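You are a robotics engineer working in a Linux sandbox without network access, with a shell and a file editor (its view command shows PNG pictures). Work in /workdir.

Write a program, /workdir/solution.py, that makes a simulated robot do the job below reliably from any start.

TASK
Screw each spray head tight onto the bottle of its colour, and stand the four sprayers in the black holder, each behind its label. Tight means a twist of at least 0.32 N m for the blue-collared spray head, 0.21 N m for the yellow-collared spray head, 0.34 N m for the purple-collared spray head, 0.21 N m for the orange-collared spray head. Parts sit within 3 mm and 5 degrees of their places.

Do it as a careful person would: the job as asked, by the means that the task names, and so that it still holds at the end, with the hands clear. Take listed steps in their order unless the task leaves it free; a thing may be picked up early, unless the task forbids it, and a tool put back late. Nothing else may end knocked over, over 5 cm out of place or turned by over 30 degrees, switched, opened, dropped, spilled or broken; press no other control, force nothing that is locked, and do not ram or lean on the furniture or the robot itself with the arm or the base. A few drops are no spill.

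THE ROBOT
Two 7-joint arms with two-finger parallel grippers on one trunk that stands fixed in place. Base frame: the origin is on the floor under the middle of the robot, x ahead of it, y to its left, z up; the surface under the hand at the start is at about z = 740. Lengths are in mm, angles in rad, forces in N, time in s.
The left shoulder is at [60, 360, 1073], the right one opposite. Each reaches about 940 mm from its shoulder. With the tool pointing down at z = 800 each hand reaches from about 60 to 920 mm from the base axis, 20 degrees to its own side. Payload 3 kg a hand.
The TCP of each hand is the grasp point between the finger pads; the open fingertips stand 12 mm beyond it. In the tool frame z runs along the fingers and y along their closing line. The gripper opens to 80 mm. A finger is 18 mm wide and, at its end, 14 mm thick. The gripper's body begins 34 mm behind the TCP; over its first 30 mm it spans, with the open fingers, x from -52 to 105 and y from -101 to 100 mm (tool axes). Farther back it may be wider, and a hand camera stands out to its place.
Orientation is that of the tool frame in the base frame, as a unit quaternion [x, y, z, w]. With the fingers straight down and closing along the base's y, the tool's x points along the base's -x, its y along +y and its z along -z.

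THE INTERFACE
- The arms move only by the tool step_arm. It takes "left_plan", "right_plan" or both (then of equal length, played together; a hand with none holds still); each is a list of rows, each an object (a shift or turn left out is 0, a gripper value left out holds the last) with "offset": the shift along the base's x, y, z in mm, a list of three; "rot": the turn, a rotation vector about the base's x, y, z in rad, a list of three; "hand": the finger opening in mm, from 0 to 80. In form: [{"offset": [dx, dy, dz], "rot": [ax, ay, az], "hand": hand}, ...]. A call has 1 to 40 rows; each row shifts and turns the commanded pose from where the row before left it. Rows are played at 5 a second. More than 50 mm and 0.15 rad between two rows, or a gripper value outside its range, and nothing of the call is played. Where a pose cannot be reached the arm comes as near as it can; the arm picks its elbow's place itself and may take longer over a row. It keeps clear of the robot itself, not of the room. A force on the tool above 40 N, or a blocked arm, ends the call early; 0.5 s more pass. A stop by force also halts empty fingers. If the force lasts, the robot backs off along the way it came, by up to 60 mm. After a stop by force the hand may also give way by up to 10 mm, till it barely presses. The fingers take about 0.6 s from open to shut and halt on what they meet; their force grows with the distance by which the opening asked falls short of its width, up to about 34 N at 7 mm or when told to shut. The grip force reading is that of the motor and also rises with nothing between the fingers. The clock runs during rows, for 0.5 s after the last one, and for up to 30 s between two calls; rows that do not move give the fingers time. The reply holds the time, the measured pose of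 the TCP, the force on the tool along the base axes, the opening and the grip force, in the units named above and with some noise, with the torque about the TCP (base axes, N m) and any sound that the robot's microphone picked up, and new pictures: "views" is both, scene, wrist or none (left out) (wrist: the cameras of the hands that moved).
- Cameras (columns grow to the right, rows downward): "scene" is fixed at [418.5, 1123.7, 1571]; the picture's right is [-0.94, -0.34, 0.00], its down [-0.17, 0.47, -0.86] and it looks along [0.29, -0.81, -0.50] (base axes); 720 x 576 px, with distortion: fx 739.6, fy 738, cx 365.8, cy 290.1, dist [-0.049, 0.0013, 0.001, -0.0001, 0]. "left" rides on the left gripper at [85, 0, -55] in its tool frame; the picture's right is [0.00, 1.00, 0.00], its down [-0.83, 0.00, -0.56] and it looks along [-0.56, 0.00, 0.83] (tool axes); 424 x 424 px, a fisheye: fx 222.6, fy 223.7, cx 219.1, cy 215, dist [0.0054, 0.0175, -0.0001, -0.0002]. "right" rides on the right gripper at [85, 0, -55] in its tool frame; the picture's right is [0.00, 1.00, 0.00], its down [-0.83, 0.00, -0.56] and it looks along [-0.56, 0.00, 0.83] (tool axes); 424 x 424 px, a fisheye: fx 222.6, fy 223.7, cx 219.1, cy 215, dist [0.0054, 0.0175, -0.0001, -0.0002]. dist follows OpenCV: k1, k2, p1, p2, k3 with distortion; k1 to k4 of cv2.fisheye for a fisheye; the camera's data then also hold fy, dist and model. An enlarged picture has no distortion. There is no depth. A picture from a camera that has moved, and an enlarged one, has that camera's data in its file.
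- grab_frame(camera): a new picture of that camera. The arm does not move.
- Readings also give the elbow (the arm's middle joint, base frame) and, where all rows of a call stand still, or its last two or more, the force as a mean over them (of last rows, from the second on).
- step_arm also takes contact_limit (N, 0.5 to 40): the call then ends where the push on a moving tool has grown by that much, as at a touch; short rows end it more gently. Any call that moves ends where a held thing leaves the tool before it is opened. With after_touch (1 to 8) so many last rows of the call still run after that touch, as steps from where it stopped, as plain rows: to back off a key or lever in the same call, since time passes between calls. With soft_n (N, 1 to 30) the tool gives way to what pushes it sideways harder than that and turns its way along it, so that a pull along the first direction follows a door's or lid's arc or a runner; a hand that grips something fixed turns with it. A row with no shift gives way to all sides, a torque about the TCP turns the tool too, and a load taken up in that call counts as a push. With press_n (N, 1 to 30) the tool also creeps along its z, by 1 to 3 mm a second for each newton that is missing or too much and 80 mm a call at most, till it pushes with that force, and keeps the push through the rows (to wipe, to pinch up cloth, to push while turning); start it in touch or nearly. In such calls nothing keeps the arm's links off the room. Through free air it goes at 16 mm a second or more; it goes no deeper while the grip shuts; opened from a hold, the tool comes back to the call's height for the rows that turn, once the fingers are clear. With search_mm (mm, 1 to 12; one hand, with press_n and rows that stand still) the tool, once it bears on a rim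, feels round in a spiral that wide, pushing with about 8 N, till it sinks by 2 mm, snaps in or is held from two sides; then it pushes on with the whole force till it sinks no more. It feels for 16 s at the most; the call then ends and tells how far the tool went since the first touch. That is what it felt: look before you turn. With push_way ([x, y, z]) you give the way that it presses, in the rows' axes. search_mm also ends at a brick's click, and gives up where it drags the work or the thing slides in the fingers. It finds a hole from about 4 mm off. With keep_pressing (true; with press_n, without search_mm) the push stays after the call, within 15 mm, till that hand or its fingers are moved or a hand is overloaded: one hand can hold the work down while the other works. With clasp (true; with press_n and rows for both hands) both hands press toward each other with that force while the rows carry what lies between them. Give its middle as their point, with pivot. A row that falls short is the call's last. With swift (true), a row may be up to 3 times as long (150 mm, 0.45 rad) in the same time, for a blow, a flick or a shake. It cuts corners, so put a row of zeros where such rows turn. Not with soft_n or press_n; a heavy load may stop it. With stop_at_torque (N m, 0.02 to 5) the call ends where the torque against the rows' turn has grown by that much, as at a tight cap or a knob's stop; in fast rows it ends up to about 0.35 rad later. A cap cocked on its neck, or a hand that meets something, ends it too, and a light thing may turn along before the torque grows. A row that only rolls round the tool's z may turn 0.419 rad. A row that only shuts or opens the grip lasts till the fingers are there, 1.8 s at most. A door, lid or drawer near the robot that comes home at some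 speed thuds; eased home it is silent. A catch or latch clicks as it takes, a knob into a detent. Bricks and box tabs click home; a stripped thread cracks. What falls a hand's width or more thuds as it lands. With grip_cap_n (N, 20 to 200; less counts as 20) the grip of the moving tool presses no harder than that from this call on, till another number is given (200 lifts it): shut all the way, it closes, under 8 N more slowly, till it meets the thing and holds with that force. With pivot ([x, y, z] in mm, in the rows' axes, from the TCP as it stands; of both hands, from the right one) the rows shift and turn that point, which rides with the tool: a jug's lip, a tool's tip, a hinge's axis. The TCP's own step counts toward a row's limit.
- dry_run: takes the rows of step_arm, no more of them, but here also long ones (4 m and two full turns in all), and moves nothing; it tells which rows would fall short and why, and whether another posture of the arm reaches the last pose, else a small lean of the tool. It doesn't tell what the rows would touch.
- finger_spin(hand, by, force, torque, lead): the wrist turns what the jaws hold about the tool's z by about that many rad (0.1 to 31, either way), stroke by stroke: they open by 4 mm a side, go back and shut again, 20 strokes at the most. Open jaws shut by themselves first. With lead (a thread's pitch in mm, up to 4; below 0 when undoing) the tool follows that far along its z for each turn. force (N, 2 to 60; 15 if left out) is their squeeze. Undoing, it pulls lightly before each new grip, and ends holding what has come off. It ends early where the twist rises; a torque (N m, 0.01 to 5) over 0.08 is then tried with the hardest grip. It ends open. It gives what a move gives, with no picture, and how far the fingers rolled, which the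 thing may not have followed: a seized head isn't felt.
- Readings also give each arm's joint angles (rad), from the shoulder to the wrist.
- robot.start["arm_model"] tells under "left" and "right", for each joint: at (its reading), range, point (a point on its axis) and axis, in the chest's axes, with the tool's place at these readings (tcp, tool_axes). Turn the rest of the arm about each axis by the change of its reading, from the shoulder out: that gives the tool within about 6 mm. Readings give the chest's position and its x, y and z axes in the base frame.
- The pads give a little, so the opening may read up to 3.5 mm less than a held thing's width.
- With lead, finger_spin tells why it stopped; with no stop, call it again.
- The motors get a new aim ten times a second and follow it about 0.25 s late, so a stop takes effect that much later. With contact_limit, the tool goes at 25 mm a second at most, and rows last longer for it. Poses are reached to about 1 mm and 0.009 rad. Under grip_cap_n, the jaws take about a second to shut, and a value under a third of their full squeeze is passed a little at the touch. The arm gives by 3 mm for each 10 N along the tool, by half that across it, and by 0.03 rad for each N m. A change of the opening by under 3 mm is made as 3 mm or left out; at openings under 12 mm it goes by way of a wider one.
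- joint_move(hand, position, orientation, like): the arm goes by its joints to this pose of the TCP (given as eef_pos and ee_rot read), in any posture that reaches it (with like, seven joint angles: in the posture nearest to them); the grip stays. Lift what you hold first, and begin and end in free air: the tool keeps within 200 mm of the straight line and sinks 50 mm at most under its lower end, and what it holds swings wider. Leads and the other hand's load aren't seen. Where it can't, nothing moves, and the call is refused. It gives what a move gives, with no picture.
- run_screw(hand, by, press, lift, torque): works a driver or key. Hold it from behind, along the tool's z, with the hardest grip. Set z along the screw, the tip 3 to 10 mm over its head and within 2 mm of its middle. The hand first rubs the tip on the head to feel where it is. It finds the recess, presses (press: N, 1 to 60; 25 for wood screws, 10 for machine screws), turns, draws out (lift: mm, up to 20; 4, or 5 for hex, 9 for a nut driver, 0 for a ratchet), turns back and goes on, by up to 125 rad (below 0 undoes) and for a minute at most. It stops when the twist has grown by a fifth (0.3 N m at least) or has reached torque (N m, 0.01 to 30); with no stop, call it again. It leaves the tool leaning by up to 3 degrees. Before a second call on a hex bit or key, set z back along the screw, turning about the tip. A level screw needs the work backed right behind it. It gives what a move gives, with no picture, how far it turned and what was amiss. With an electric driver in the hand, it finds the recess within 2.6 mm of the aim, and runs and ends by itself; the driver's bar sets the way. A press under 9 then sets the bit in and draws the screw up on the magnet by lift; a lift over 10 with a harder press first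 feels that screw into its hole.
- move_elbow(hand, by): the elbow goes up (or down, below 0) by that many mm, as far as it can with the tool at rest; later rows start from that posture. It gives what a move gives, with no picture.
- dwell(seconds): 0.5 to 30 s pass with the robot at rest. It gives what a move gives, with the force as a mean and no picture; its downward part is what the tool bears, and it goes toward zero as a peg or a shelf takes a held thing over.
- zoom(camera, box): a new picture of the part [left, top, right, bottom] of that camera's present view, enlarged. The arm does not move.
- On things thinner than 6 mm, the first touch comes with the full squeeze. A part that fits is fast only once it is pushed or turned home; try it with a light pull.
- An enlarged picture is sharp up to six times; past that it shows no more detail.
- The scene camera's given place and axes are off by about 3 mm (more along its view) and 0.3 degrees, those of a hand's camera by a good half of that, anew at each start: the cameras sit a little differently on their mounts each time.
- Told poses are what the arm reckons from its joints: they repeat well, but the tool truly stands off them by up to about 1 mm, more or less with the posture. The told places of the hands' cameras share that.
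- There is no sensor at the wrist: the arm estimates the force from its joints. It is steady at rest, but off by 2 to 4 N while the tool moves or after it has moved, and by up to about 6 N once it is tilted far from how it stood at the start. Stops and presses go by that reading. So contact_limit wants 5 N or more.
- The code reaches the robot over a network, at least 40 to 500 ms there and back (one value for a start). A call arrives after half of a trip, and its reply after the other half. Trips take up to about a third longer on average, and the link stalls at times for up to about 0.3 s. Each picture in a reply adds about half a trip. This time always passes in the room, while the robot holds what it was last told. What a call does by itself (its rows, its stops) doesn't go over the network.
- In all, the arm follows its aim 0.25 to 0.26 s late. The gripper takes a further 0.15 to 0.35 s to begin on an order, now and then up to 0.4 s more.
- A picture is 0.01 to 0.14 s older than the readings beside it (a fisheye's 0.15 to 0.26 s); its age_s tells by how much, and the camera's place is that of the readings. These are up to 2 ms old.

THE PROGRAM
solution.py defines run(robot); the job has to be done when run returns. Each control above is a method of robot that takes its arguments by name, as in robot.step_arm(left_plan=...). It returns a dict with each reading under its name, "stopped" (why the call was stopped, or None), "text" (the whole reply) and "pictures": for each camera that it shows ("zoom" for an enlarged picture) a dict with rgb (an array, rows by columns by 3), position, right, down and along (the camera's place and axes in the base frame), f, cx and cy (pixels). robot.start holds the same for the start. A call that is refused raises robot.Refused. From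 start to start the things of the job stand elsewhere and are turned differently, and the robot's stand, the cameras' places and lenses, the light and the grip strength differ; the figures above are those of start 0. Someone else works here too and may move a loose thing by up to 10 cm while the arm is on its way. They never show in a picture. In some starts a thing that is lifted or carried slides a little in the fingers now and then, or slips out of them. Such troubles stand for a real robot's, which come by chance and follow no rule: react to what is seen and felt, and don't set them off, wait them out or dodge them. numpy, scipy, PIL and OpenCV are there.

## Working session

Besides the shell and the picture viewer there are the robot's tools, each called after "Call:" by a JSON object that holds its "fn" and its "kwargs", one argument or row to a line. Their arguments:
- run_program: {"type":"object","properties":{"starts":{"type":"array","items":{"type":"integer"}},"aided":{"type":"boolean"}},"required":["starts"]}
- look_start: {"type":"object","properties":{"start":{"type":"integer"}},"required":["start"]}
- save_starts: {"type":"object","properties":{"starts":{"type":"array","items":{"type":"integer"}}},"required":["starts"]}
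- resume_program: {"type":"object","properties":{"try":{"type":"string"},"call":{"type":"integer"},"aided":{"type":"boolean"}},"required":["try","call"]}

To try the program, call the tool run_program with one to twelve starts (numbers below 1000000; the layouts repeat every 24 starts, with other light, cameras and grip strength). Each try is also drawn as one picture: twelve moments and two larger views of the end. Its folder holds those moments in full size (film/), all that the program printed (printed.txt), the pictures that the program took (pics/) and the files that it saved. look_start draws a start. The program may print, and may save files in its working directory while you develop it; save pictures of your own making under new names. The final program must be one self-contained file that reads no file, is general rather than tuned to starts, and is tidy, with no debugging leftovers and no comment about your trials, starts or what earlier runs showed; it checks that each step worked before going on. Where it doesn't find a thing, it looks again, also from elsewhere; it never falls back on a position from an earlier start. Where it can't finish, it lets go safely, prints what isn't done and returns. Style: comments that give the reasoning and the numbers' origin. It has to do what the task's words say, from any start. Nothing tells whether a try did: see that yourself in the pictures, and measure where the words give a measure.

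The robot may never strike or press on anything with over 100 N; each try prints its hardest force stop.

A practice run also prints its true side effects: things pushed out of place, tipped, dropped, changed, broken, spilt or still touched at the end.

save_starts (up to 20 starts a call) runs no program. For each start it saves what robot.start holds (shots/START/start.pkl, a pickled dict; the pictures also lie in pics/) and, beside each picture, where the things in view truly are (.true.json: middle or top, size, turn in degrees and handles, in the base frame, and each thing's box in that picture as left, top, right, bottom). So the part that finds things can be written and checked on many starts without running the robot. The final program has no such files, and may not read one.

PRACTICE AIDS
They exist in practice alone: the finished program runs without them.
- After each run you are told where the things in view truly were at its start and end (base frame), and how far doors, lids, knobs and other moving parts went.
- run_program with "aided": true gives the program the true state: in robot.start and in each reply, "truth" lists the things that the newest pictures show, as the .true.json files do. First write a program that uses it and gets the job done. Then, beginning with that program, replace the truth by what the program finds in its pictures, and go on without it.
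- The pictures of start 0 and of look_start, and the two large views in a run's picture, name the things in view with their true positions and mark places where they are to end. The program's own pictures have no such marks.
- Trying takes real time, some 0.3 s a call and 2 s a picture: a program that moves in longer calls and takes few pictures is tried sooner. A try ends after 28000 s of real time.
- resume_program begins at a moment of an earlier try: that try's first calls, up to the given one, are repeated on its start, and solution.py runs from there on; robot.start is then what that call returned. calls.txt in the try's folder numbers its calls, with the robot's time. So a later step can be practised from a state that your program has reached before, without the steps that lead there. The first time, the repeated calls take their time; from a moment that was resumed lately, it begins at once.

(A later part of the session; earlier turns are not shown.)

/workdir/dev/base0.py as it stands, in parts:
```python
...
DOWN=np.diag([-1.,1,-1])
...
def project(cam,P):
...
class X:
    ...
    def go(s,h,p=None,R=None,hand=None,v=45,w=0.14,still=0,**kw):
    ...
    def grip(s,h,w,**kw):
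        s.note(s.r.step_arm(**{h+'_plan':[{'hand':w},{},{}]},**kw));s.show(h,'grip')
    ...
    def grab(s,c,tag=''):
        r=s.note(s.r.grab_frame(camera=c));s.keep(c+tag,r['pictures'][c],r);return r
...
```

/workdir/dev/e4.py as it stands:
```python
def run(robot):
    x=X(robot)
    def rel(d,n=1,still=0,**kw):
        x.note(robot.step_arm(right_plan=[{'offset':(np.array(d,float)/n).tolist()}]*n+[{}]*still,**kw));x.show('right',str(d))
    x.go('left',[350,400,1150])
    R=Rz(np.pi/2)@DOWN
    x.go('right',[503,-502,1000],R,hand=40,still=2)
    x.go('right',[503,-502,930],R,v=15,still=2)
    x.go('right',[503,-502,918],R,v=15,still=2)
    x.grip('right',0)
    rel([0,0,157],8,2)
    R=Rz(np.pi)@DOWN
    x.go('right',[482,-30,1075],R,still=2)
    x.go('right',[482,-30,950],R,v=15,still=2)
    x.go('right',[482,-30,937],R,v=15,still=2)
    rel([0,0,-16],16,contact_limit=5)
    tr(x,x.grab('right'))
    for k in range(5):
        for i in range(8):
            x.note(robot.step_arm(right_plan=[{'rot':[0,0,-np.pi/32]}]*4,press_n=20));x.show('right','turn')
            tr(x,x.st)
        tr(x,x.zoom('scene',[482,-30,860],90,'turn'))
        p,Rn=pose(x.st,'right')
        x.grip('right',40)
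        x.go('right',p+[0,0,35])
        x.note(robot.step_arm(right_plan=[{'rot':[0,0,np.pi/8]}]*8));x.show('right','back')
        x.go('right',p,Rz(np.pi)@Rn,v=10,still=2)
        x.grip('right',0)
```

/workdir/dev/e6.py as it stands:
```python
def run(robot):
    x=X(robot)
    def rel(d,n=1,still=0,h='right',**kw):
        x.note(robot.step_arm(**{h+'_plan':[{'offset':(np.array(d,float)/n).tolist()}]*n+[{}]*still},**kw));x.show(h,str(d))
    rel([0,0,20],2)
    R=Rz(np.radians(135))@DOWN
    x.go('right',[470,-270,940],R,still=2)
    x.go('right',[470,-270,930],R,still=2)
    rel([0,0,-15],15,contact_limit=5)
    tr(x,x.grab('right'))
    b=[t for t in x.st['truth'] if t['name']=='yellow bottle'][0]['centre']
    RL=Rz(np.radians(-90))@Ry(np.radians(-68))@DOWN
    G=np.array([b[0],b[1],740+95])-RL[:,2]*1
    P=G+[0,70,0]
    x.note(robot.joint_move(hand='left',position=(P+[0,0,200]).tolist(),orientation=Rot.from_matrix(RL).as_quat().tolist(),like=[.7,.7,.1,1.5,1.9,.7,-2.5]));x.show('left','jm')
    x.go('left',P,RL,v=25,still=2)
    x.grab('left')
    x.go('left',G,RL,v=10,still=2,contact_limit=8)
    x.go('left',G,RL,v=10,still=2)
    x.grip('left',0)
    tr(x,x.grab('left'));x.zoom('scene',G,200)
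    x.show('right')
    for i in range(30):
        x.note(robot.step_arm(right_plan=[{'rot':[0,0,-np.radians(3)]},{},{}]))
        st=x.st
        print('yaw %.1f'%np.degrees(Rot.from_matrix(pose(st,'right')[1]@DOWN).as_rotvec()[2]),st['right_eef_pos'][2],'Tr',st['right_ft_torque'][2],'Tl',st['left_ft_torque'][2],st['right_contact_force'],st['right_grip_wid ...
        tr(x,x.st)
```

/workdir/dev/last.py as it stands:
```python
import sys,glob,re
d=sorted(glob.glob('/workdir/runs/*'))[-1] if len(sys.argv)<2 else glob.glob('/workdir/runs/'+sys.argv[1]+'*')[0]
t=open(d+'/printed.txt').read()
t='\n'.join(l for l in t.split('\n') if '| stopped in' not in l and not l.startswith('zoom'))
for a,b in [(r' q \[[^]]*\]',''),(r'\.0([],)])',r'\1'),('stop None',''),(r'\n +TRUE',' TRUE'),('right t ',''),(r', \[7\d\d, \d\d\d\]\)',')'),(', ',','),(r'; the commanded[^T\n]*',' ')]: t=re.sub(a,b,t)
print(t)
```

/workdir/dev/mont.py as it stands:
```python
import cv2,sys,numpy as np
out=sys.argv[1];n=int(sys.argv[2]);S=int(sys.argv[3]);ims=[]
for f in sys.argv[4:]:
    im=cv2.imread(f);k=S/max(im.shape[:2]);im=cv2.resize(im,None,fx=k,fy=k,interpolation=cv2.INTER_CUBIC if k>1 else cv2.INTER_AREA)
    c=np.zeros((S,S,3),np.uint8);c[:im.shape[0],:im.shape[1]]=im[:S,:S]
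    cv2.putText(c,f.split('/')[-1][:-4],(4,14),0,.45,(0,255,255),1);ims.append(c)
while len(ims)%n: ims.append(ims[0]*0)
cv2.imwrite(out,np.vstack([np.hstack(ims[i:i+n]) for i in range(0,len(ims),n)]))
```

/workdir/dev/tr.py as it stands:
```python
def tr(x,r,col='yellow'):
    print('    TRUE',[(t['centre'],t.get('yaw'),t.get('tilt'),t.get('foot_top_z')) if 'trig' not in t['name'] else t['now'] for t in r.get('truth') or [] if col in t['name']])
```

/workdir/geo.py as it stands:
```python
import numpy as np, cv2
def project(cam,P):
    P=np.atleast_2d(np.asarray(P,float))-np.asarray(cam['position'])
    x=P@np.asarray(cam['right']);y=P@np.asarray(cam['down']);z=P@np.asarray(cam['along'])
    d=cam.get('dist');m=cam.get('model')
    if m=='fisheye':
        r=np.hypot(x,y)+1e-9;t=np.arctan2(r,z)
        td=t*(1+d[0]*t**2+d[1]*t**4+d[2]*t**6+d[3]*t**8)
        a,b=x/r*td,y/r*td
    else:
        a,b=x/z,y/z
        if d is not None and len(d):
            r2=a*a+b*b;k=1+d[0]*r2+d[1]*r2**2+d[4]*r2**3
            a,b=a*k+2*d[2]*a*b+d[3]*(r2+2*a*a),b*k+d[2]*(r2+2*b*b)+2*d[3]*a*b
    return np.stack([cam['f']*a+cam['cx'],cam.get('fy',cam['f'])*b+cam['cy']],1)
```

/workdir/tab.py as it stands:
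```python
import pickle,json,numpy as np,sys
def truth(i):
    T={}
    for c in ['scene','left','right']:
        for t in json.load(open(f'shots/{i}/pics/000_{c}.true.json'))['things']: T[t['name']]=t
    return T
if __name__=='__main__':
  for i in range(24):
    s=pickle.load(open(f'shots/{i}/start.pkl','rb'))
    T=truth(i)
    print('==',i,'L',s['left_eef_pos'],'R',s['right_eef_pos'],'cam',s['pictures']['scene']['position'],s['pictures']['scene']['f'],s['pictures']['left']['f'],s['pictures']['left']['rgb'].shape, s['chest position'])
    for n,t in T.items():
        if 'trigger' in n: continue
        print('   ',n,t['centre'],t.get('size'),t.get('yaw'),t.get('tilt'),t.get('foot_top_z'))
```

Call:
{"fn": "resume_program", "kwargs": {
  "try": "007_start6",
  "call": 81,
  "aided": true
}}

```text
start 6: the program crashed; ended at 144 s after 6 calls; force stops 0; side effects: washed yellow head is still touched; picture: runs/009_start6/film.png
truly, at the start (base frame, mm): blue bottle middle [617.0, 81.0, 809.0], turned -81.0 degrees; yellow bottle middle [482.0, -30.0, 811.0], turned -97.0 degrees; purple bottle middle [834.0, 55.0, 809.0], turned -53.0 degrees; orange bottle middle [475.0, 104.0, 811.0], turned -23.0 degrees; blue-collared spray head middle [713.0, -485.0, 839.0], turned -90.0 degrees; yellow-collared spray head middle [503.0, -485.0, 839.0], turned -90.0 degrees; purple-collared spray head middle [573.0, -485.0, 839.0], turned -90.0 degrees; orange-collared spray head middle [643.0, -485.0, 839.0], turned -90.0 degrees; yellow trigger middle [503.0, -457.0, 885.0], turned to -0.0 degrees (shut 0.0, open 20.0); purple trigger middle [573.0, -457.0, 885.0], turned to -0.0 degrees (shut 0.0, open 20.0); orange trigger middle [643.0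, -457.0, 885.0], turned to -0.0 degrees (shut 0.0, open 20.0); blue trigger middle [713.0, -457.0, 885.0], turned to -0.0 degrees (shut 0.0, open 20.0)
truly, at the end (base frame, mm): blue bottle middle [617.0, 81.0, 809.0], turned -81.0 degrees; yellow bottle middle [475.0, -273.0, 812.0], turned 29.0 degrees; purple bottle middle [834.0, 55.0, 809.0], turned -53.0 degrees; orange bottle middle [475.0, 104.0, 811.0], turned -23.0 degrees; blue-collared spray head middle [713.0, -485.0, 839.0], turned -90.0 degrees; yellow-collared spray head middle [486.0, -284.0, 844.0], turned 135.0 degrees; purple-collared spray head middle [573.0, -485.0, 839.0], turned -90.0 degrees; orange-collared spray head middle [643.0, -485.0, 839.0], turned -90.0 degrees; yellow trigger middle [504.0, -303.0, 892.0], turned to -0.0 degrees (shut 0.0, open 20.0); purple trigger middle [573.0, -457.0, 885.0], turned to -0.0 degrees (shut 0.0, open 20.0); orange trigger middle [643.0, -457.0, 885.0], turned to -0.0 degrees (shut 0.0, open 20.0); blue trigger middle [713.0, -457.0, 885.0], turned to -0.0 degrees (shut 0.0, open 20.0); folded teal t-shirt middle [467.0, 428.0, 788.0], turned -90.0 degrees; folded teal t-shirt middle [466.0, 423.0, 769.0], turned -89.0 degrees; folded teal t-shirt middle [462.0, 428.0, 750.0], turned -91.0 degrees
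truly, parts that move: yellow trigger turns from 0 (shut) to 20 (open) degrees: -0 at the start, -0 to -0 on the way, -0 at the end; purple trigger turns from 0 (shut) to 20 (open) degrees: -0 at the start, -0 to -0 on the way, -0 at the end; orange trigger turns from 0 (shut) to 20 (open) degrees: -0 at the start, -0 to -0 on the way, -0 at the end; blue trigger turns from 0 (shut) to 20 (open) degrees: -0 at the start, -0 to -0 on the way, -0 at the end
[0, 0, 20] right t 136.8 p [488.9, -19.6, 940.3] F [0.0, -0.5, -0.4] T [0.24, 0.1, -0.2] w 14.4 gf 34.0 q [0.82, 0.2, -0.16, 2.17, 0.06, 0.82, -2.52] stop None
go right t 139.1 p [470.3, -269.5, 940.1] F [-0.1, -1.4, -1.2] T [0.34, -0.03, 0.0] w 14.4 gf 34.3 q [0.55, -0.17, -0.35, 2.64, -0.09, 0.67, -2.08] stop None
go right t 140.4 p [470.4, -270.3, 930.3] F [-1.0, -1.2, -0.9] T [0.32, -0.23, 0.02] w 14.4 gf 34.2 q [0.55, -0.15, -0.35, 2.64, -0.09, 0.64, -2.07] stop None
[0, 0, -15] right t 143.5 p [470.8, -270.2, 921.7] F [0.0, -1.1, 0.0] T [0.26, -0.2, -0.12] w 14.4 gf 33.6 q [0.55, -0.12, -0.35, 2.64, -0.08, 0.62, -2.08] stop stopped in row 12 (right hand): the force on the tool changed by as much as was asked; the commanded pose now lies on the row's line, as far along as the tool got
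      | stopped in row 12 (right hand): the force on the tool changed by as much as was asked; the commanded pose now lies on the row's line, as far along as the tool got
    TRUE [([475.0, -273.0, 812.0], 29.0, 3, [739.0, 886.0]), ([486.0, -284.0, 844.0], 135.0, 3, [753.0, 936.0]), -0.0]
Traceback (most recent call last):
  File "solution.py", line 95, in run
    x.note(robot.joint_move(hand='left',position=(P+[0,0,200]).tolist(),orientation=Rot.from_matrix(RL).as_quat().tolist(),like=[.7,.7,.1,1.5,1.9,.7,-2.5]));x.show('left','jm')
           ~~~~~~~~~~~~~~~~^^^^^^^^^^^^^^^^^^^^^^^^^^^^^^^^^^^^^^^^^^^^^^^^^^^^^^^^^^^^^^^^^^^^^^^^^^^^^^^^^^^^^^^^^^^^^^^^^^^^^^^^^^^^^^^^^^^^^^^^^^^^^^^^
Refused: it found no way there; nothing moved
```

```bash
cd /workdir && python3 dev/last.py | head -28; python3 dev/mont.py pics/a.png 3 500 $(ls -d runs/* | tail -1)/m_*.png
```

```text
[0,0,20] 136.8 p [488.9,-19.6,940.3] F [0,-0.5,-0.4] T [0.24,0.1,-0.2] w 14.4 gf 34.0 
go 139.1 p [470.3,-269.5,940.1] F [-0.1,-1.4,-1.2] T [0.34,-0.03,0] w 14.4 gf 34.3 
go 140.4 p [470.4,-270.3,930.3] F [-1,-1.2,-0.9] T [0.32,-0.23,0.02] w 14.4 gf 34.2 
[0,0,-15] 143.5 p [470.8,-270.2,921.7] F [0,-1.1,0] T [0.26,-0.2,-0.12] w 14.4 gf 33.6 stop stopped in row 12 (right hand): the force on the tool changed by as much as was asked TRUE [([475,-273,812],29,3),([486,-284,844],135,3),-0]
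Traceback (most recent call last):
  File "solution.py",line 95,in run
    x.note(robot.joint_move(hand='left',position=(P+[0,0,200]).tolist(),orientation=Rot.from_matrix(RL).as_quat().tolist(),like=[.7,.7,.1,1.5,1.9,.7,-2.5]));x.show('left','jm')
           ~~~~~~~~~~~~~~~~^^^^^^^^^^^^^^^^^^^^^^^^^^^^^^^^^^^^^^^^^^^^^^^^^^^^^^^^^^^^^^^^^^^^^^^^^^^^^^^^^^^^^^^^^^^^^^^^^^^^^^^^^^^^^^^^^^^^^^^^^^^^^^^^
Refused: it found no way there; nothing moved
```

View /workdir/pics/a.png

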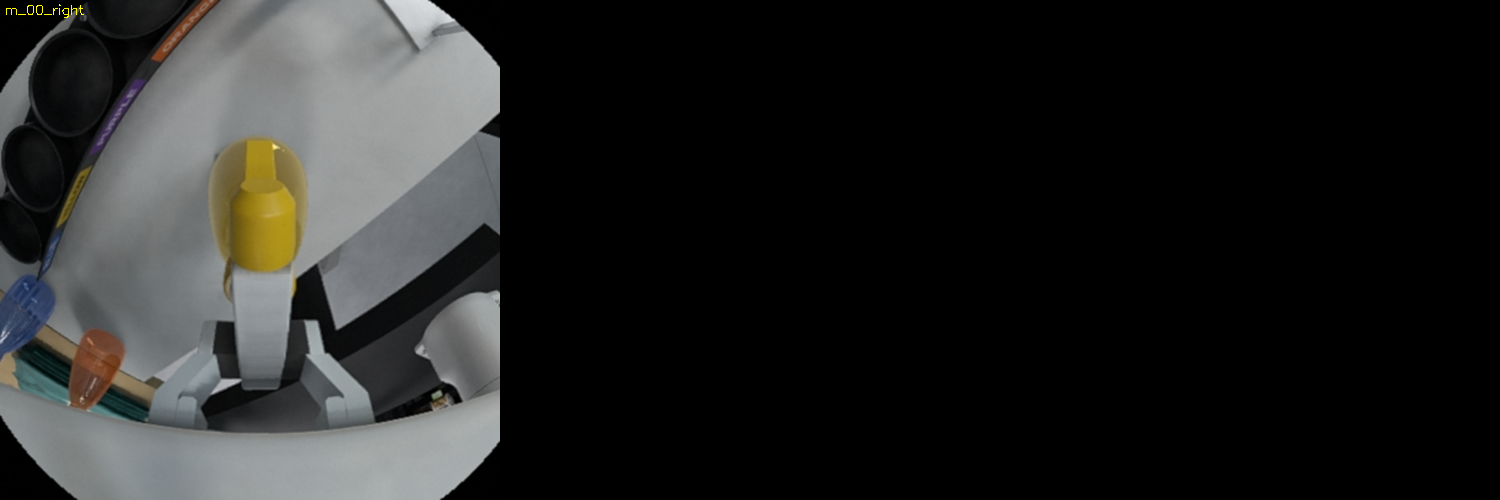

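```bash
cd /workdir && python3 - <<'E'
s=open('dev/e6.py').read()
s=s.replace("""    rel([0,0,20],2)
""","""    tr(x,x.grab('right'))
    rel([0,0,20],2);tr(x,x.st)
""").replace("""x.go('right',[470,-270,940],R,still=2)""","""x.go('right',[470,-270,940],R,still=2,v=20);tr(x,x.st)""")
s=s.replace("""    tr(x,x.grab('right'))
    b=""","""    x.grip('right',40)
    tr(x,x.grab('right'))
    b=""").replace("P+[0,0,200]","P+[0,80,120]").replace("""    x.grip('left',0)
""","""    x.grip('left',0);tr(x,x.st)
    b=[t for t in x.st['truth'] if t['name']=='yellow bottle'][0]['centre']
    x.go('right',[b[0],b[1],920],R,still=2);x.grip('right',0)
""")
open('dev/e6.py','w').write(s)
E
cat dev/base0.py dev/tr.py dev/e6.py > solution.py
```

```text
(no output)
```

Call:
{"fn": "resume_program", "kwargs": {
  "try": "007_start6",
  "call": 81,
  "aided": true
}}

```text
start 6: the program ran to its end; ended at 209 s after 48 calls; force stops 0; side effects: washed yellow is still touched; washed yellow head is still touched; picture: runs/010_start6/film.png
truly, at the start (base frame, mm): blue bottle middle [617.0, 81.0, 809.0], turned -81.0 degrees; yellow bottle middle [482.0, -30.0, 811.0], turned -97.0 degrees; purple bottle middle [834.0, 55.0, 809.0], turned -53.0 degrees; orange bottle middle [475.0, 104.0, 811.0], turned -23.0 degrees; blue-collared spray head middle [713.0, -485.0, 839.0], turned -90.0 degrees; yellow-collared spray head middle [503.0, -485.0, 839.0], turned -90.0 degrees; purple-collared spray head middle [573.0, -485.0, 839.0], turned -90.0 degrees; orange-collared spray head middle [643.0, -485.0, 839.0], turned -90.0 degrees; yellow trigger middle [503.0, -457.0, 885.0], turned to -0.0 degrees (shut 0.0, open 20.0); purple trigger middle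 [573.0, -457.0, 885.0], turned to -0.0 degrees (shut 0.0, open 20.0); orange trigger middle [643.0, -457.0, 885.0], turned to -0.0 degrees (shut 0.0, open 20.0); blue trigger middle [713.0, -457.0, 885.0], turned to -0.0 degrees (shut 0.0, open 20.0)
truly, at the end (base frame, mm): blue bottle middle [617.0, 81.0, 809.0], turned -81.0 degrees; yellow bottle middle [479.0, -266.0, 812.0], turned -8.0 degrees; purple bottle middle [834.0, 55.0, 809.0], turned -53.0 degrees; orange bottle middle [475.0, 104.0, 811.0], turned -23.0 degrees; blue-collared spray head middle [713.0, -485.0, 839.0], turned -90.0 degrees; yellow-collared spray head middle [476.0, -283.0, 842.0], turned 83.0 degrees; purple-collared spray head middle [573.0, -485.0, 839.0], turned -90.0 degrees; orange-collared spray head middle [643.0, -485.0, 839.0], turned -90.0 degrees; yellow trigger middle [472.0, -313.0, 888.0], turned to -0.0 degrees (shut 0.0, open 20.0); purple trigger middle [573.0, -457.0, 885.0], turned to -0.0 degrees (shut 0.0, open 20.0); orange trigger middle [643.0, -457.0, 885.0], turned to -0.0 degrees (shut 0.0, open 20.0); blue trigger middle [713.0, -457.0, 885.0], turned to -0.0 degrees (shut 0.0, open 20.0)
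truly, parts that move: yellow trigger turns from 0 (shut) to 20 (open) degrees: -0 at the start, -0 to -0 on the way, -0 at the end; purple trigger turns from 0 (shut) to 20 (open) degrees: -0 at the start, -0 to -0 on the way, -0 at the end; orange trigger turns from 0 (shut) to 20 (open) degrees: -0 at the start, -0 to -0 on the way, -0 at the end; blue trigger turns from 0 (shut) to 20 (open) degrees: -0 at the start, -0 to -0 on the way, -0 at the end
r 0.57 Tl -1.29 [-2.1, 5.8, 0.4] 17.0 52.2 []
    TRUE [([479.0, -272.0, 812.0], 6.0, 1, [740.0, 883.0]), ([481.0, -289.0, 842.0], 96.0, 1, [752.0, 932.0]), -0.0]
yaw 83.0 920.4 Tr 0.67 Tl -1.25 [-1.5, 7.2, 0.4] 17.0 54.6 []
    TRUE [([478.0, -271.0, 812.0], 4.0, 1, [740.0, 884.0]), ([479.0, -289.0, 842.0], 94.0, 1, [752.0, 932.0]), -0.0]
yaw 80.7 920.4 Tr 0.95 Tl -1.54 [-1.9, 6.2, -0.6] 17.6 55.2 []
    TRUE [([478.0, -271.0, 812.0], 3.0, 1, [740.0, 883.0]), ([479.0, -288.0, 842.0], 94.0, 1, [752.0, 932.0]), -0.0]
yaw 77.7 920.4 Tr 1.03 Tl -1.65 [-2.1, 4.6, -0.5] 18.6 55.3 []
    TRUE [([478.0, -271.0, 812.0], 3.0, 1, [740.0, 883.0]), ([479.0, -288.0, 842.0], 93.0, 1, [752.0, 932.0]), -0.0]
yaw 73.7 920.5 Tr 0.69 Tl -1.15 [-1.7, 5.4, 0.5] 19.4 52.0 []
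    TRUE [([478.0, -270.0, 812.0], 1.0, 1, [740.0, 884.0]), ([479.0, -288.0, 842.0], 91.0, 1, [752.0, 932.0]), -0.0]
yaw 70.3 920.7 Tr 0.57 Tl -1.09 [-2.4, 7.2, -0.1] 19.3 52.1 []
    TRUE [([478.0, -269.0, 812.0], -3.0, 2, [740.0, 884.0]), ([477.0, -287.0, 842.0], 87.0, 2, [752.0, 933.0]), -0.0]
yaw 68.5 920.7 Tr 1.18 Tl -1.8 [-2.3, 5.1, 1.8] 19.4 53.8 []
    TRUE [([479.0, -268.0, 812.0], -4.0, 2, [740.0, 884.0]), ([477.0, -286.0, 842.0], 86.0, 2, [752.0, 933.0]), -0.0]
yaw 65.9 920.8 Tr 1.34 Tl -1.86 [-2.3, 4.4, 1.7] 20.3 53.9 []
    TRUE [([479.0, -268.0, 812.0], -5.0, 2, [740.0, 884.0]), ([477.0, -286.0, 842.0], 85.0, 2, [752.0, 933.0]), -0.0]
yaw 62.9 920.8 Tr 1.57 Tl -2.0 [-1.9, 5.1, 0.4] 21.4 53.9 []
    TRUE [([479.0, -268.0, 812.0], -5.0, 2, [740.0, 884.0]), ([477.0, -286.0, 842.0], 85.0, 2, [752.0, 933.0]), -0.0]
yaw 60.5 920.9 Tr 1.61 Tl -2.27 [-2.9, 4.7, 1.0] 22.3 53.9 []
    TRUE [([479.0, -267.0, 812.0], -6.0, 2, [740.0, 884.0]), ([477.0, -285.0, 842.0], 85.0, 2, [752.0, 933.0]), -0.0]
yaw 57.7 920.9 Tr 1.81 Tl -2.52 [-2.5, 4.3, 1.2] 23.4 53.9 []
    TRUE [([479.0, -267.0, 812.0], -6.0, 2, [740.0, 884.0]), ([477.0, -285.0, 842.0], 84.0, 2, [752.0, 933.0]), -0.0]
yaw 55.2 920.9 Tr 1.93 Tl -2.52 [-3.7, 3.5, 1.4] 24.5 53.8 []
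    TRUE [([479.0, -267.0, 812.0], -6.0, 2, [740.0, 884.0]), ([477.0, -284.0, 842.0], 84.0, 2, [752.0, 933.0]), -0.0]
yaw 52.3 920.9 Tr 2.06 Tl -2.75 [-4.8, 3.1, 1.6] 25.7 53.8 []
    TRUE [([479.0, -266.0, 812.0], -7.0, 2, [740.0, 884.0]), ([476.0, -284.0, 842.0], 83.0, 2, [752.0, 933.0]), -0.0]
yaw 50.1 920.8 Tr 2.29 Tl -2.94 [-7.3, 2.8, 3.0] 26.6 53.8 []
    TRUE [([479.0, -266.0, 812.0], -8.0, 2, [740.0, 884.0]), ([476.0, -283.0, 842.0], 83.0, 2, [752.0, 933.0]), -0.0]
```

```bash
cd /workdir && python3 dev/last.py | head -40; python3 dev/mont.py pics/a.png 3 450 $(ls $(ls -d runs/* | tail -1)/m_*.png | tail -3)
```

```text
    TRUE [([489,-19,811],75,0),([506,-19,842],-180,0),-0]
[0,0,20] 137.1 p [489.1,-19.5,940.3] F [-0.1,0,-2.9] T [0.15,0.06,-0.21] w 14.4 gf 34.0  TRUE [([489,-20,831],75,0),([506,-19,862],-180,0),-0]
go 140.9 p [469.4,-270.1,940.3] F [0,-0.1,-1.5] T [0.14,-0.09,-0.25] w 14.4 gf 34.3  TRUE [([474,-272,831],29,2),([485,-284,862],135,2),-0]
go 142.2 p [470.7,-270.4,930.3] F [0.9,-0.2,-1.6] T [-0.01,-0.08,-0.32] w 14.4 gf 34.2 
[0,0,-15] 145.2 p [470.4,-270.4,921.8] F [1.2,-1.4,-1] T [0.17,-0.03,-0.17] w 14.4 gf 33.6 stop stopped in row 12 (right hand): the force on the tool changed by as much as was asked 
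grip 146.8 p [470.4,-270.4,921.8] F [1.3,-1.3,-1.4] T [0.17,-0.06,-0.17] w 40.4 gf 0.1  TRUE [([478,-276,811],29,1),([490,-289,842],135,1),-0]
jm left t 152.4 p [478.2,-124.3,955.3] F [-1.8,-1.9,-0.3] T [-0.09,-0.62,-0.25] w 80.0 gf 0.1 
go left t 154.7 p [478.3,-203.4,835.1] F [-1.2,-1.1,-0.2] T [-0.13,-0.64,-0.4] w 80.0 gf 0.0 
go left t 159.0 p [477.7,-273.8,835.3] F [-1.2,-0.3,0.5] T [-0.13,-0.45,-0.43] w 80.0 gf 0.1 
go left t 160.3 p [478.2,-274,835.5] F [-0.9,-0.9,0.3] T [-0.09,-0.41,-0.43] w 80.0 gf 0.1 
grip left t 162.0 p [478.2,-274,835.6] F [-1,-0.9,0.1] T [-0.13,-0.46,-0.42] w 59.0 gf 34.0  TRUE [([479,-276,811],29,0),([491,-288,842],135,0),-0]
go 163.4 p [479.1,-275.5,920] F [0.4,-0.6,-0.7] T [-0.06,-0.17,0.01] w 40.4 gf 0.0 
grip 165.1 p [479,-275.5,920] F [0.4,-0.6,-0.7] T [-0.07,-0.17,-0.11] w 14.5 gf 33.7  TRUE [([479,-276,811],29,0),([491,-288,842],135,0),-0]
 165.1 p [479,-275.5,920] F [0.4,-0.6,-0.7] T [-0.07,-0.17,-0.11] w 14.5 gf 33.7 
yaw 132.8 920.0 Tr 0.26 Tl -0.57 [-0.1,-0.3,-0.7] 14.4 58.9 [] TRUE [([479,-276,811],29,0),([490,-288,842],133,0),-0]
yaw 129.9 919.9 Tr 0.33 Tl -0.64 [0.6,0.1,-0.6] 14.4 58.9 [] TRUE [([479,-275,811],28,0),([490,-289,842],130,0),-0]
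yaw 126.9 919.9 Tr 0.3 Tl -0.61 [0.6,0.3,-1.1] 14.4 58.9 [] TRUE [([479,-275,811],28,0),([489,-289,842],127,0),-0]
yaw 123.9 919.9 Tr 0.29 Tl -0.72 [0.3,0.2,-1.3] 14.4 58.8 [] TRUE [([479,-275,811],28,0),([488,-290,842],124,0),-0]
yaw 121.1 919.9 Tr 0.25 Tl -0.68 [0.5,0.3,-1.2] 14.4 58.8 [] TRUE [([479,-275,811],28,0),([487,-290,842],121,0),-0]
yaw 118.2 919.8 Tr 0.23 Tl -0.66 [0.7,-0.2,-1.2] 14.4 58.8 [] TRUE [([479,-275,811],28,0),([487,-290,842],118,0),-0]
yaw 115.4 920.1 Tr 0.5 Tl -0.86 [-1.3,1.7,-2.3] 14.4 58.3 [] TRUE [([478,-275,811],26,0),([486,-291,842],116,0),-0]
yaw 112.4 920.2 Tr 0.51 Tl -1.03 [-0.3,2,-1.4] 14.6 57.7 [] TRUE [([479,-275,811],23,0),([485,-290,842],113,0),-0]
yaw 109.8 920.1 Tr 0.59 Tl -1.25 [-0.4,0.5,-1.6] 15.0 57.7 [] TRUE [([478,-274,811],23,0),([485,-290,842],113,0),-0]
yaw 106.7 920.2 Tr 0.58 Tl -1.27 [-1.1,0.6,-1.2] 15.7 57.7 [] TRUE [([478,-274,811],22,0),([485,-290,842],113,0),-0]
yaw 103.9 920.1 Tr 0.71 Tl -1.33 [-0.6,1.5,-1.4] 16.3 57.6 [] TRUE [([478,-274,811],22,0),([485,-290,842],112,0),-0]
yaw 100.5 920.1 Tr 0.46 Tl -0.84 [-3.9,3.7,-0.3] 16.3 56.9 [] TRUE [([478,-273,811],19,0),([484,-289,842],109,0),-0]
yaw 97.9 920.4 Tr 0.75 Tl -1.17 [-2.5,2.6,-0.2] 16.8 56.8 [] TRUE [([478,-273,811],18,1),([483,-290,842],108,1),-0]
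yaw 94.8 920.4 Tr 0.47 Tl -1.06 [-2.5,5,-0.3] 17.0 56.6 [] TRUE [([478,-273,811],15,1),([483,-290,842],106,1),-0]
yaw 91.1 920.6 Tr 0.22 Tl -0.91 [-1.5,4.6,0.2] 17.0 52.9 [] TRUE [([479,-272,812],12,1),([482,-290,842],102,1),-0]
yaw 88.2 920.5 Tr 0.27 Tl -1.18 [-0.7,5.3,0.1] 17.0 52.4 [] TRUE [([479,-272,811],9,1),([481,-290,842],99,1),-0]
yaw 85.7 920.3 Tr 0.57 Tl -1.29 [-2.1,5.8,0.4] 17.0 52.2 [] TRUE [([479,-272,812],6,1),([481,-289,842],96,1),-0]
yaw 83.0 920.4 Tr 0.67 Tl -1.25 [-1.5,7.2,0.4] 17.0 54.6 [] TRUE [([478,-271,812],4,1),([479,-289,842],94,1),-0]
yaw 80.7 920.4 Tr 0.95 Tl -1.54 [-1.9,6.2,-0.6] 17.6 55.2 [] TRUE [([478,-271,812],3,1),([479,-288,842],94,1),-0]
yaw 77.7 920.4 Tr 1.03 Tl -1.65 [-2.1,4.6,-0.5] 18.6 55.3 [] TRUE [([478,-271,812],3,1),([479,-288,842],93,1),-0]
yaw 73.7 920.5 Tr 0.69 Tl -1.15 [-1.7,5.4,0.5] 19.4 52.0 [] TRUE [([478,-270,812],1,1),([479,-288,842],91,1),-0]
yaw 70.3 920.7 Tr 0.57 Tl -1.09 [-2.4,7.2,-0.1] 19.3 52.1 [] TRUE [([478,-269,812],-3,2),([477,-287,842],87,2),-0]
yaw 68.5 920.7 Tr 1.18 Tl -1.8 [-2.3,5.1,1.8] 19.4 53.8 [] TRUE [([479,-268,812],-4,2),([477,-286,842],86,2),-0]
yaw 65.9 920.8 Tr 1.34 Tl -1.86 [-2.3,4.4,1.7] 20.3 53.9 [] TRUE [([479,-268,812],-5,2),([477,-286,842],85,2),-0]
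yaw 62.9 920.8 Tr 1.57 Tl -2.0 [-1.9,5.1,0.4] 21.4 53.9 [] TRUE [([479,-268,812],-5,2),([477,-286,842],85,2),-0]
yaw 60.5 920.9 Tr 1.61 Tl -2.27 [-2.9,4.7,1] 22.3 53.9 [] TRUE [([479,-267,812],-6,2),([477,-285,842],85,2),-0]
```

View /workdir/pics/a.png

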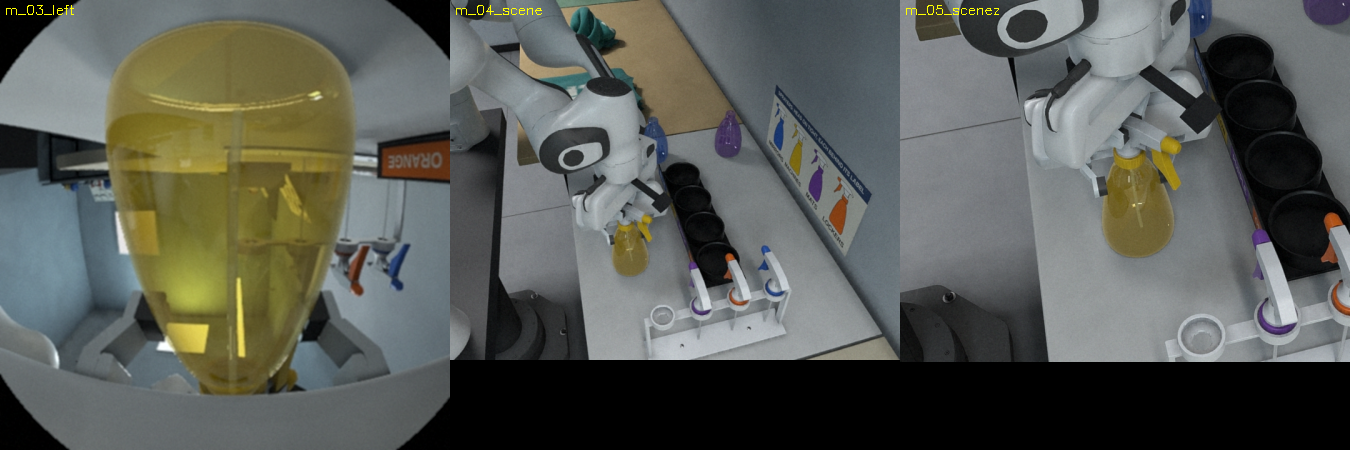

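```bash
cd /workdir/dev; cat > colstat.py <<'E'
from rect import *
import os;os.chdir('..')
from tab import truth
from scipy.ndimage import map_coordinates
from collections import defaultdict
S=defaultdict(list)
def samp(p,P):
    u=project(p,P);ok=(np.hypot(*(u-212).T)<205)&(u[:,1]<265)
    return np.stack([map_coordinates(p['rgb'][...,k].astype(float),u[ok].T[::-1],order=1) for k in range(3)],1)
for i in range(24):
    s=pickle.load(open(f'shots/{i}/start.pkl','rb'));T=truth(i)
    o=np.array(T['orange-collared spray head']['centre'])-[35,17,99]
    for c in['left','right']:
        p=s['pictures'][c]
        g=np.array([[x,y,0] for x in range(-220,-10,15) for y in range(40,600,15)])+o
        w=samp(p,g)
        if len(w)<20: continue
        w=np.median(w,0);S['white'].append(w)
        def add(n,P):
            v=samp(p,P)
            if len(v)>=len(np.atleast_2d(P))*.6:
                v=(np.median(v,0)/w).astype(np.float32);S[n].append(cv2.cvtColor(v[None,None],cv2.COLOR_RGB2HSV)[0,0])
        for k,col in enumerate(['orange','purple','yellow','blue']):
            b=np.array(T[col+' bottle']['centre']);t=np.linspace(0,6.28,12)
            add(col+' bottle',b+np.c_[25*np.cos(t),25*np.sin(t),0*t-30])
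            h=T[col+'-collared spray head']
            if h['tilt']<5 and c=='right': add(col+' nozzle',np.array(h['centre'])+[0,37,79])
        add('tan',o+[[x,700,0] for x in range(-200,100,20)]);add('olive',o+[[x,-120,0] for x in range(-200,100,20)])
        add('cup',o+[[59,162+102*k,10] for k in range(4)])
np.set_printoptions(precision=2,suppress=True)
for k in sorted(S): print(k,len(S[k]),*np.percentile(S[k],[0,10,50,90,100],axis=0).T)
E
python3 colstat.py
cd ..; cat > dev/e7.py <<'E'
def run(robot):
    x=X(robot)
    r=robot.dry_run(left_plan=[{'offset':[0,-200,0],'rot':[0,0,-1.5]},{'rot':[-1.2,0,0]}]);print({k:v for k,v in r.items()})
    r=robot.dry_run(left_plan=[{'offset':[0,-200,0],'rot':[0,0,2.9]},{'offset':[600,0,0]}]);print({k:v for k,v in r.items()})
    r=robot.dry_run(left_plan=[{'offset':[0,-560,0]}]);print({k:v for k,v in r.items()})
    x.go('left',[480,200,1130],DOWN,still=2);x.go('right',[480,-330,1130],DOWN,still=2)
    print(x.st.keys());print(x.grab('left').keys());x.grab('right')
E
cat dev/base0.py dev/tr.py dev/e7.py > solution.py
```

```text
blue bottle 32 [219.07 219.74 221.46 223.62 224.68] [0.42 0.46 0.5  0.54 0.56] [0.79 0.82 0.87 0.91 0.96]
blue nozzle 5 [220.71 220.93 221.4  221.82 221.89] [0.64 0.64 0.67 0.69 0.7 ] [0.84 0.85 0.89 1.05 1.09]
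cup 47 [113.96 163.54 209.79 228.9  271.86] [0.01 0.03 0.07 0.14 0.37] [0.11 0.15 0.18 0.21 0.26]
olive 35 [39.74 42.21 46.72 60.22 80.34] [0.04 0.1  0.13 0.15 0.16] [0.66 0.71 0.9  1.07 1.45]
orange bottle 29 [14.63 16.44 19.07 20.95 23.25] [0.47 0.48 0.53 0.63 0.67] [0.86 0.9  0.95 1.03 1.07]
orange nozzle 14 [18.8  19.08 19.6  20.26 20.71] [0.69 0.71 0.76 0.79 0.82] [1.01 1.02 1.16 1.33 1.43]
purple bottle 26 [265.18 267.71 270.37 272.75 277.98] [0.37 0.4  0.43 0.44 0.46] [0.67 0.68 0.72 0.76 0.82]
purple nozzle 19 [267.73 269.01 270.83 272.53 272.88] [0.42 0.46 0.51 0.55 0.57] [0.63 0.74 0.86 1.04 1.2 ]
tan 26 [16.56 34.07 36.19 38.12 38.3 ] [0.32 0.33 0.36 0.37 0.41] [0.97 1.09 1.19 1.26 1.27]
white 48 [ 83.44 101.66 118.32 139.45 177.57] [ 90.37 105.07 123.04 147.96 178.94] [ 95.53 110.19 125.84 152.25 180.01]
yellow bottle 40 [41.75 42.53 44.23 45.93 48.71] [0.49 0.52 0.55 0.6  0.67] [0.79 0.83 0.88 0.96 1.01]
yellow nozzle 20 [43.57 44.67 45.65 47.31 47.73] [0.63 0.68 0.77 0.84 0.86] [0.95 1.05 1.13 1.35 1.62]
```

Call:
{"fn": "run_program", "kwargs": {
  "starts": [21]
}}

```text
start 21: the program ran to its end; ended at 6 s after 7 calls; force stops 0; side effects: none; picture: runs/011_start21/film.png
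truly, at the start (base frame, mm): blue bottle middle [706.0, 297.0, 809.0], turned -87.0 degrees; yellow bottle middle [548.0, 164.0, 811.0], turned -119.0 degrees; purple bottle middle [904.0, 252.0, 809.0], turned -89.0 degrees; orange bottle middle [543.0, 298.0, 811.0], turned -64.0 degrees; blue-collared spray head middle [813.0, -285.0, 839.0], turned -90.0 degrees; yellow-collared spray head middle [571.0, -266.0, 771.0], turned 17.0 degrees; purple-collared spray head middle [673.0, -285.0, 839.0], turned -90.0 degrees; orange-collared spray head middle [743.0, -285.0, 839.0], turned -90.0 degrees; purple trigger middle [673.0, -257.0, 885.0], turned to -0.0 degrees (shut 0.0, open 20.0); orange trigger middle [743.0, -257.0, 885.0], turned to -0.0 degrees (shut 0.0, open 20.0); blue trigger middle [813.0, -257.0, 885.0], turned to -0.0 degrees (shut 0.0, open 20.0); yellow trigger middle [558.0, -317.0, 757.0], turned to -0.0 degrees (shut 0.0, open 20.0)
truly, at the end (base frame, mm): blue bottle middle [706.0, 297.0, 809.0], turned -87.0 degrees; yellow bottle middle [548.0, 164.0, 811.0], turned -119.0 degrees; purple bottle middle [904.0, 252.0, 809.0], turned -89.0 degrees; orange bottle middle [543.0, 298.0, 811.0], turned -64.0 degrees; blue-collared spray head middle [813.0, -285.0, 839.0], turned -90.0 degrees; yellow-collared spray head middle [571.0, -266.0, 771.0], turned 17.0 degrees; purple-collared spray head middle [673.0, -285.0, 839.0], turned -90.0 degrees; orange-collared spray head middle [743.0, -285.0, 839.0], turned -90.0 degrees; purple trigger middle [673.0, -257.0, 885.0], turned to -0.0 degrees (shut 0.0, open 20.0); orange trigger middle [743.0, -257.0, 885.0], turned to -0.0 degrees (shut 0.0, open 20.0); yellow trigger middle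 [558.0, -317.0, 757.0], turned to -0.0 degrees (shut 0.0, open 20.0); blue trigger middle [813.0, -257.0, 885.0], turned to -0.0 degrees (shut 0.0, open 20.0)
truly, parts that move: purple trigger turns from 0 (shut) to 20 (open) degrees: -0 at the start, -0 to -0 on the way, -0 at the end; orange trigger turns from 0 (shut) to 20 (open) degrees: -0 at the start, -0 to -0 on the way, -0 at the end; blue trigger turns from 0 (shut) to 20 (open) degrees: -0 at the start, -0 to -0 on the way, -0 at the end; yellow trigger turns from 0 (shut) to 20 (open) degrees: -0 at the start, -0 to -0 on the way, -0 at the end
{'stopped': None, 'text': 'every row is in reach', 'every row is in reach': '', 'pictures': {}}
{'stopped': None, 'text': 'left hand would fall short: row 1, 2 (row 1: joint 2, 7 at its end (1 is at the shoulder); short by 41.0 mm and 0.611 rad; no clear posture reaches the last pose from here)', 'left hand would fall short': 'row 1, 2 (row 1: joint 2, 7 at its end (1 is at the shoulder); short by 41.0 mm and 0.611 rad; no clear posture reaches the last pose from here)', 'pictures': {}}
{'stopped': None, 'text': 'left hand would fall short: row 1 (row 1: the arm would meet the other arm; short by 276.0 mm and 0.0 rad; no clear posture reaches the last pose from here)', 'left hand would fall short': 'row 1 (row 1: the arm would meet the other arm; short by 276.0 mm and 0.0 rad; no clear posture reaches the last pose from here)', 'pictures': {}}
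go left t 2.5 p [480.2, 199.3, 1129.4] F [0.4, 1.5, 0.1] T [-0.06, -0.19, 0.08] w 79.9 gf 0.1 q [0.19, -0.34, 0.16, 2.28, 0.06, 1.2, 0.32] stop None
go right t 4.7 p [479.5, -329.7, 1129.8] F [2.2, -0.6, -1.7] T [0.11, 0.17, 0.02] w 79.9 gf 0.0 q [0.06, -0.43, 0.01, 2.36, 0.0, 1.21, 0.07] stop None
dict_keys(['stopped', 'text', 'time_s', 'left_eef_pos', 'left_ee_rot', 'left_contact_force', 'left_mean force', 'left_ft_torque', 'left_grip_width', 'left_grip_force', 'left_joint angles', 'left_elbow', 'right_eef_pos', 'right_ee_rot', 'right_contact_force', 'right_mean force', 'right_ft_torque', 'right_grip_width', 'right_grip_force', 'right_joint angles', 'right_elbow', "right joints allow a turn about the tool's z of", 'chest position', 'chest axes', 'pictures'])
dict_keys(['stopped', 'text', 'taken', 'pictures'])
```

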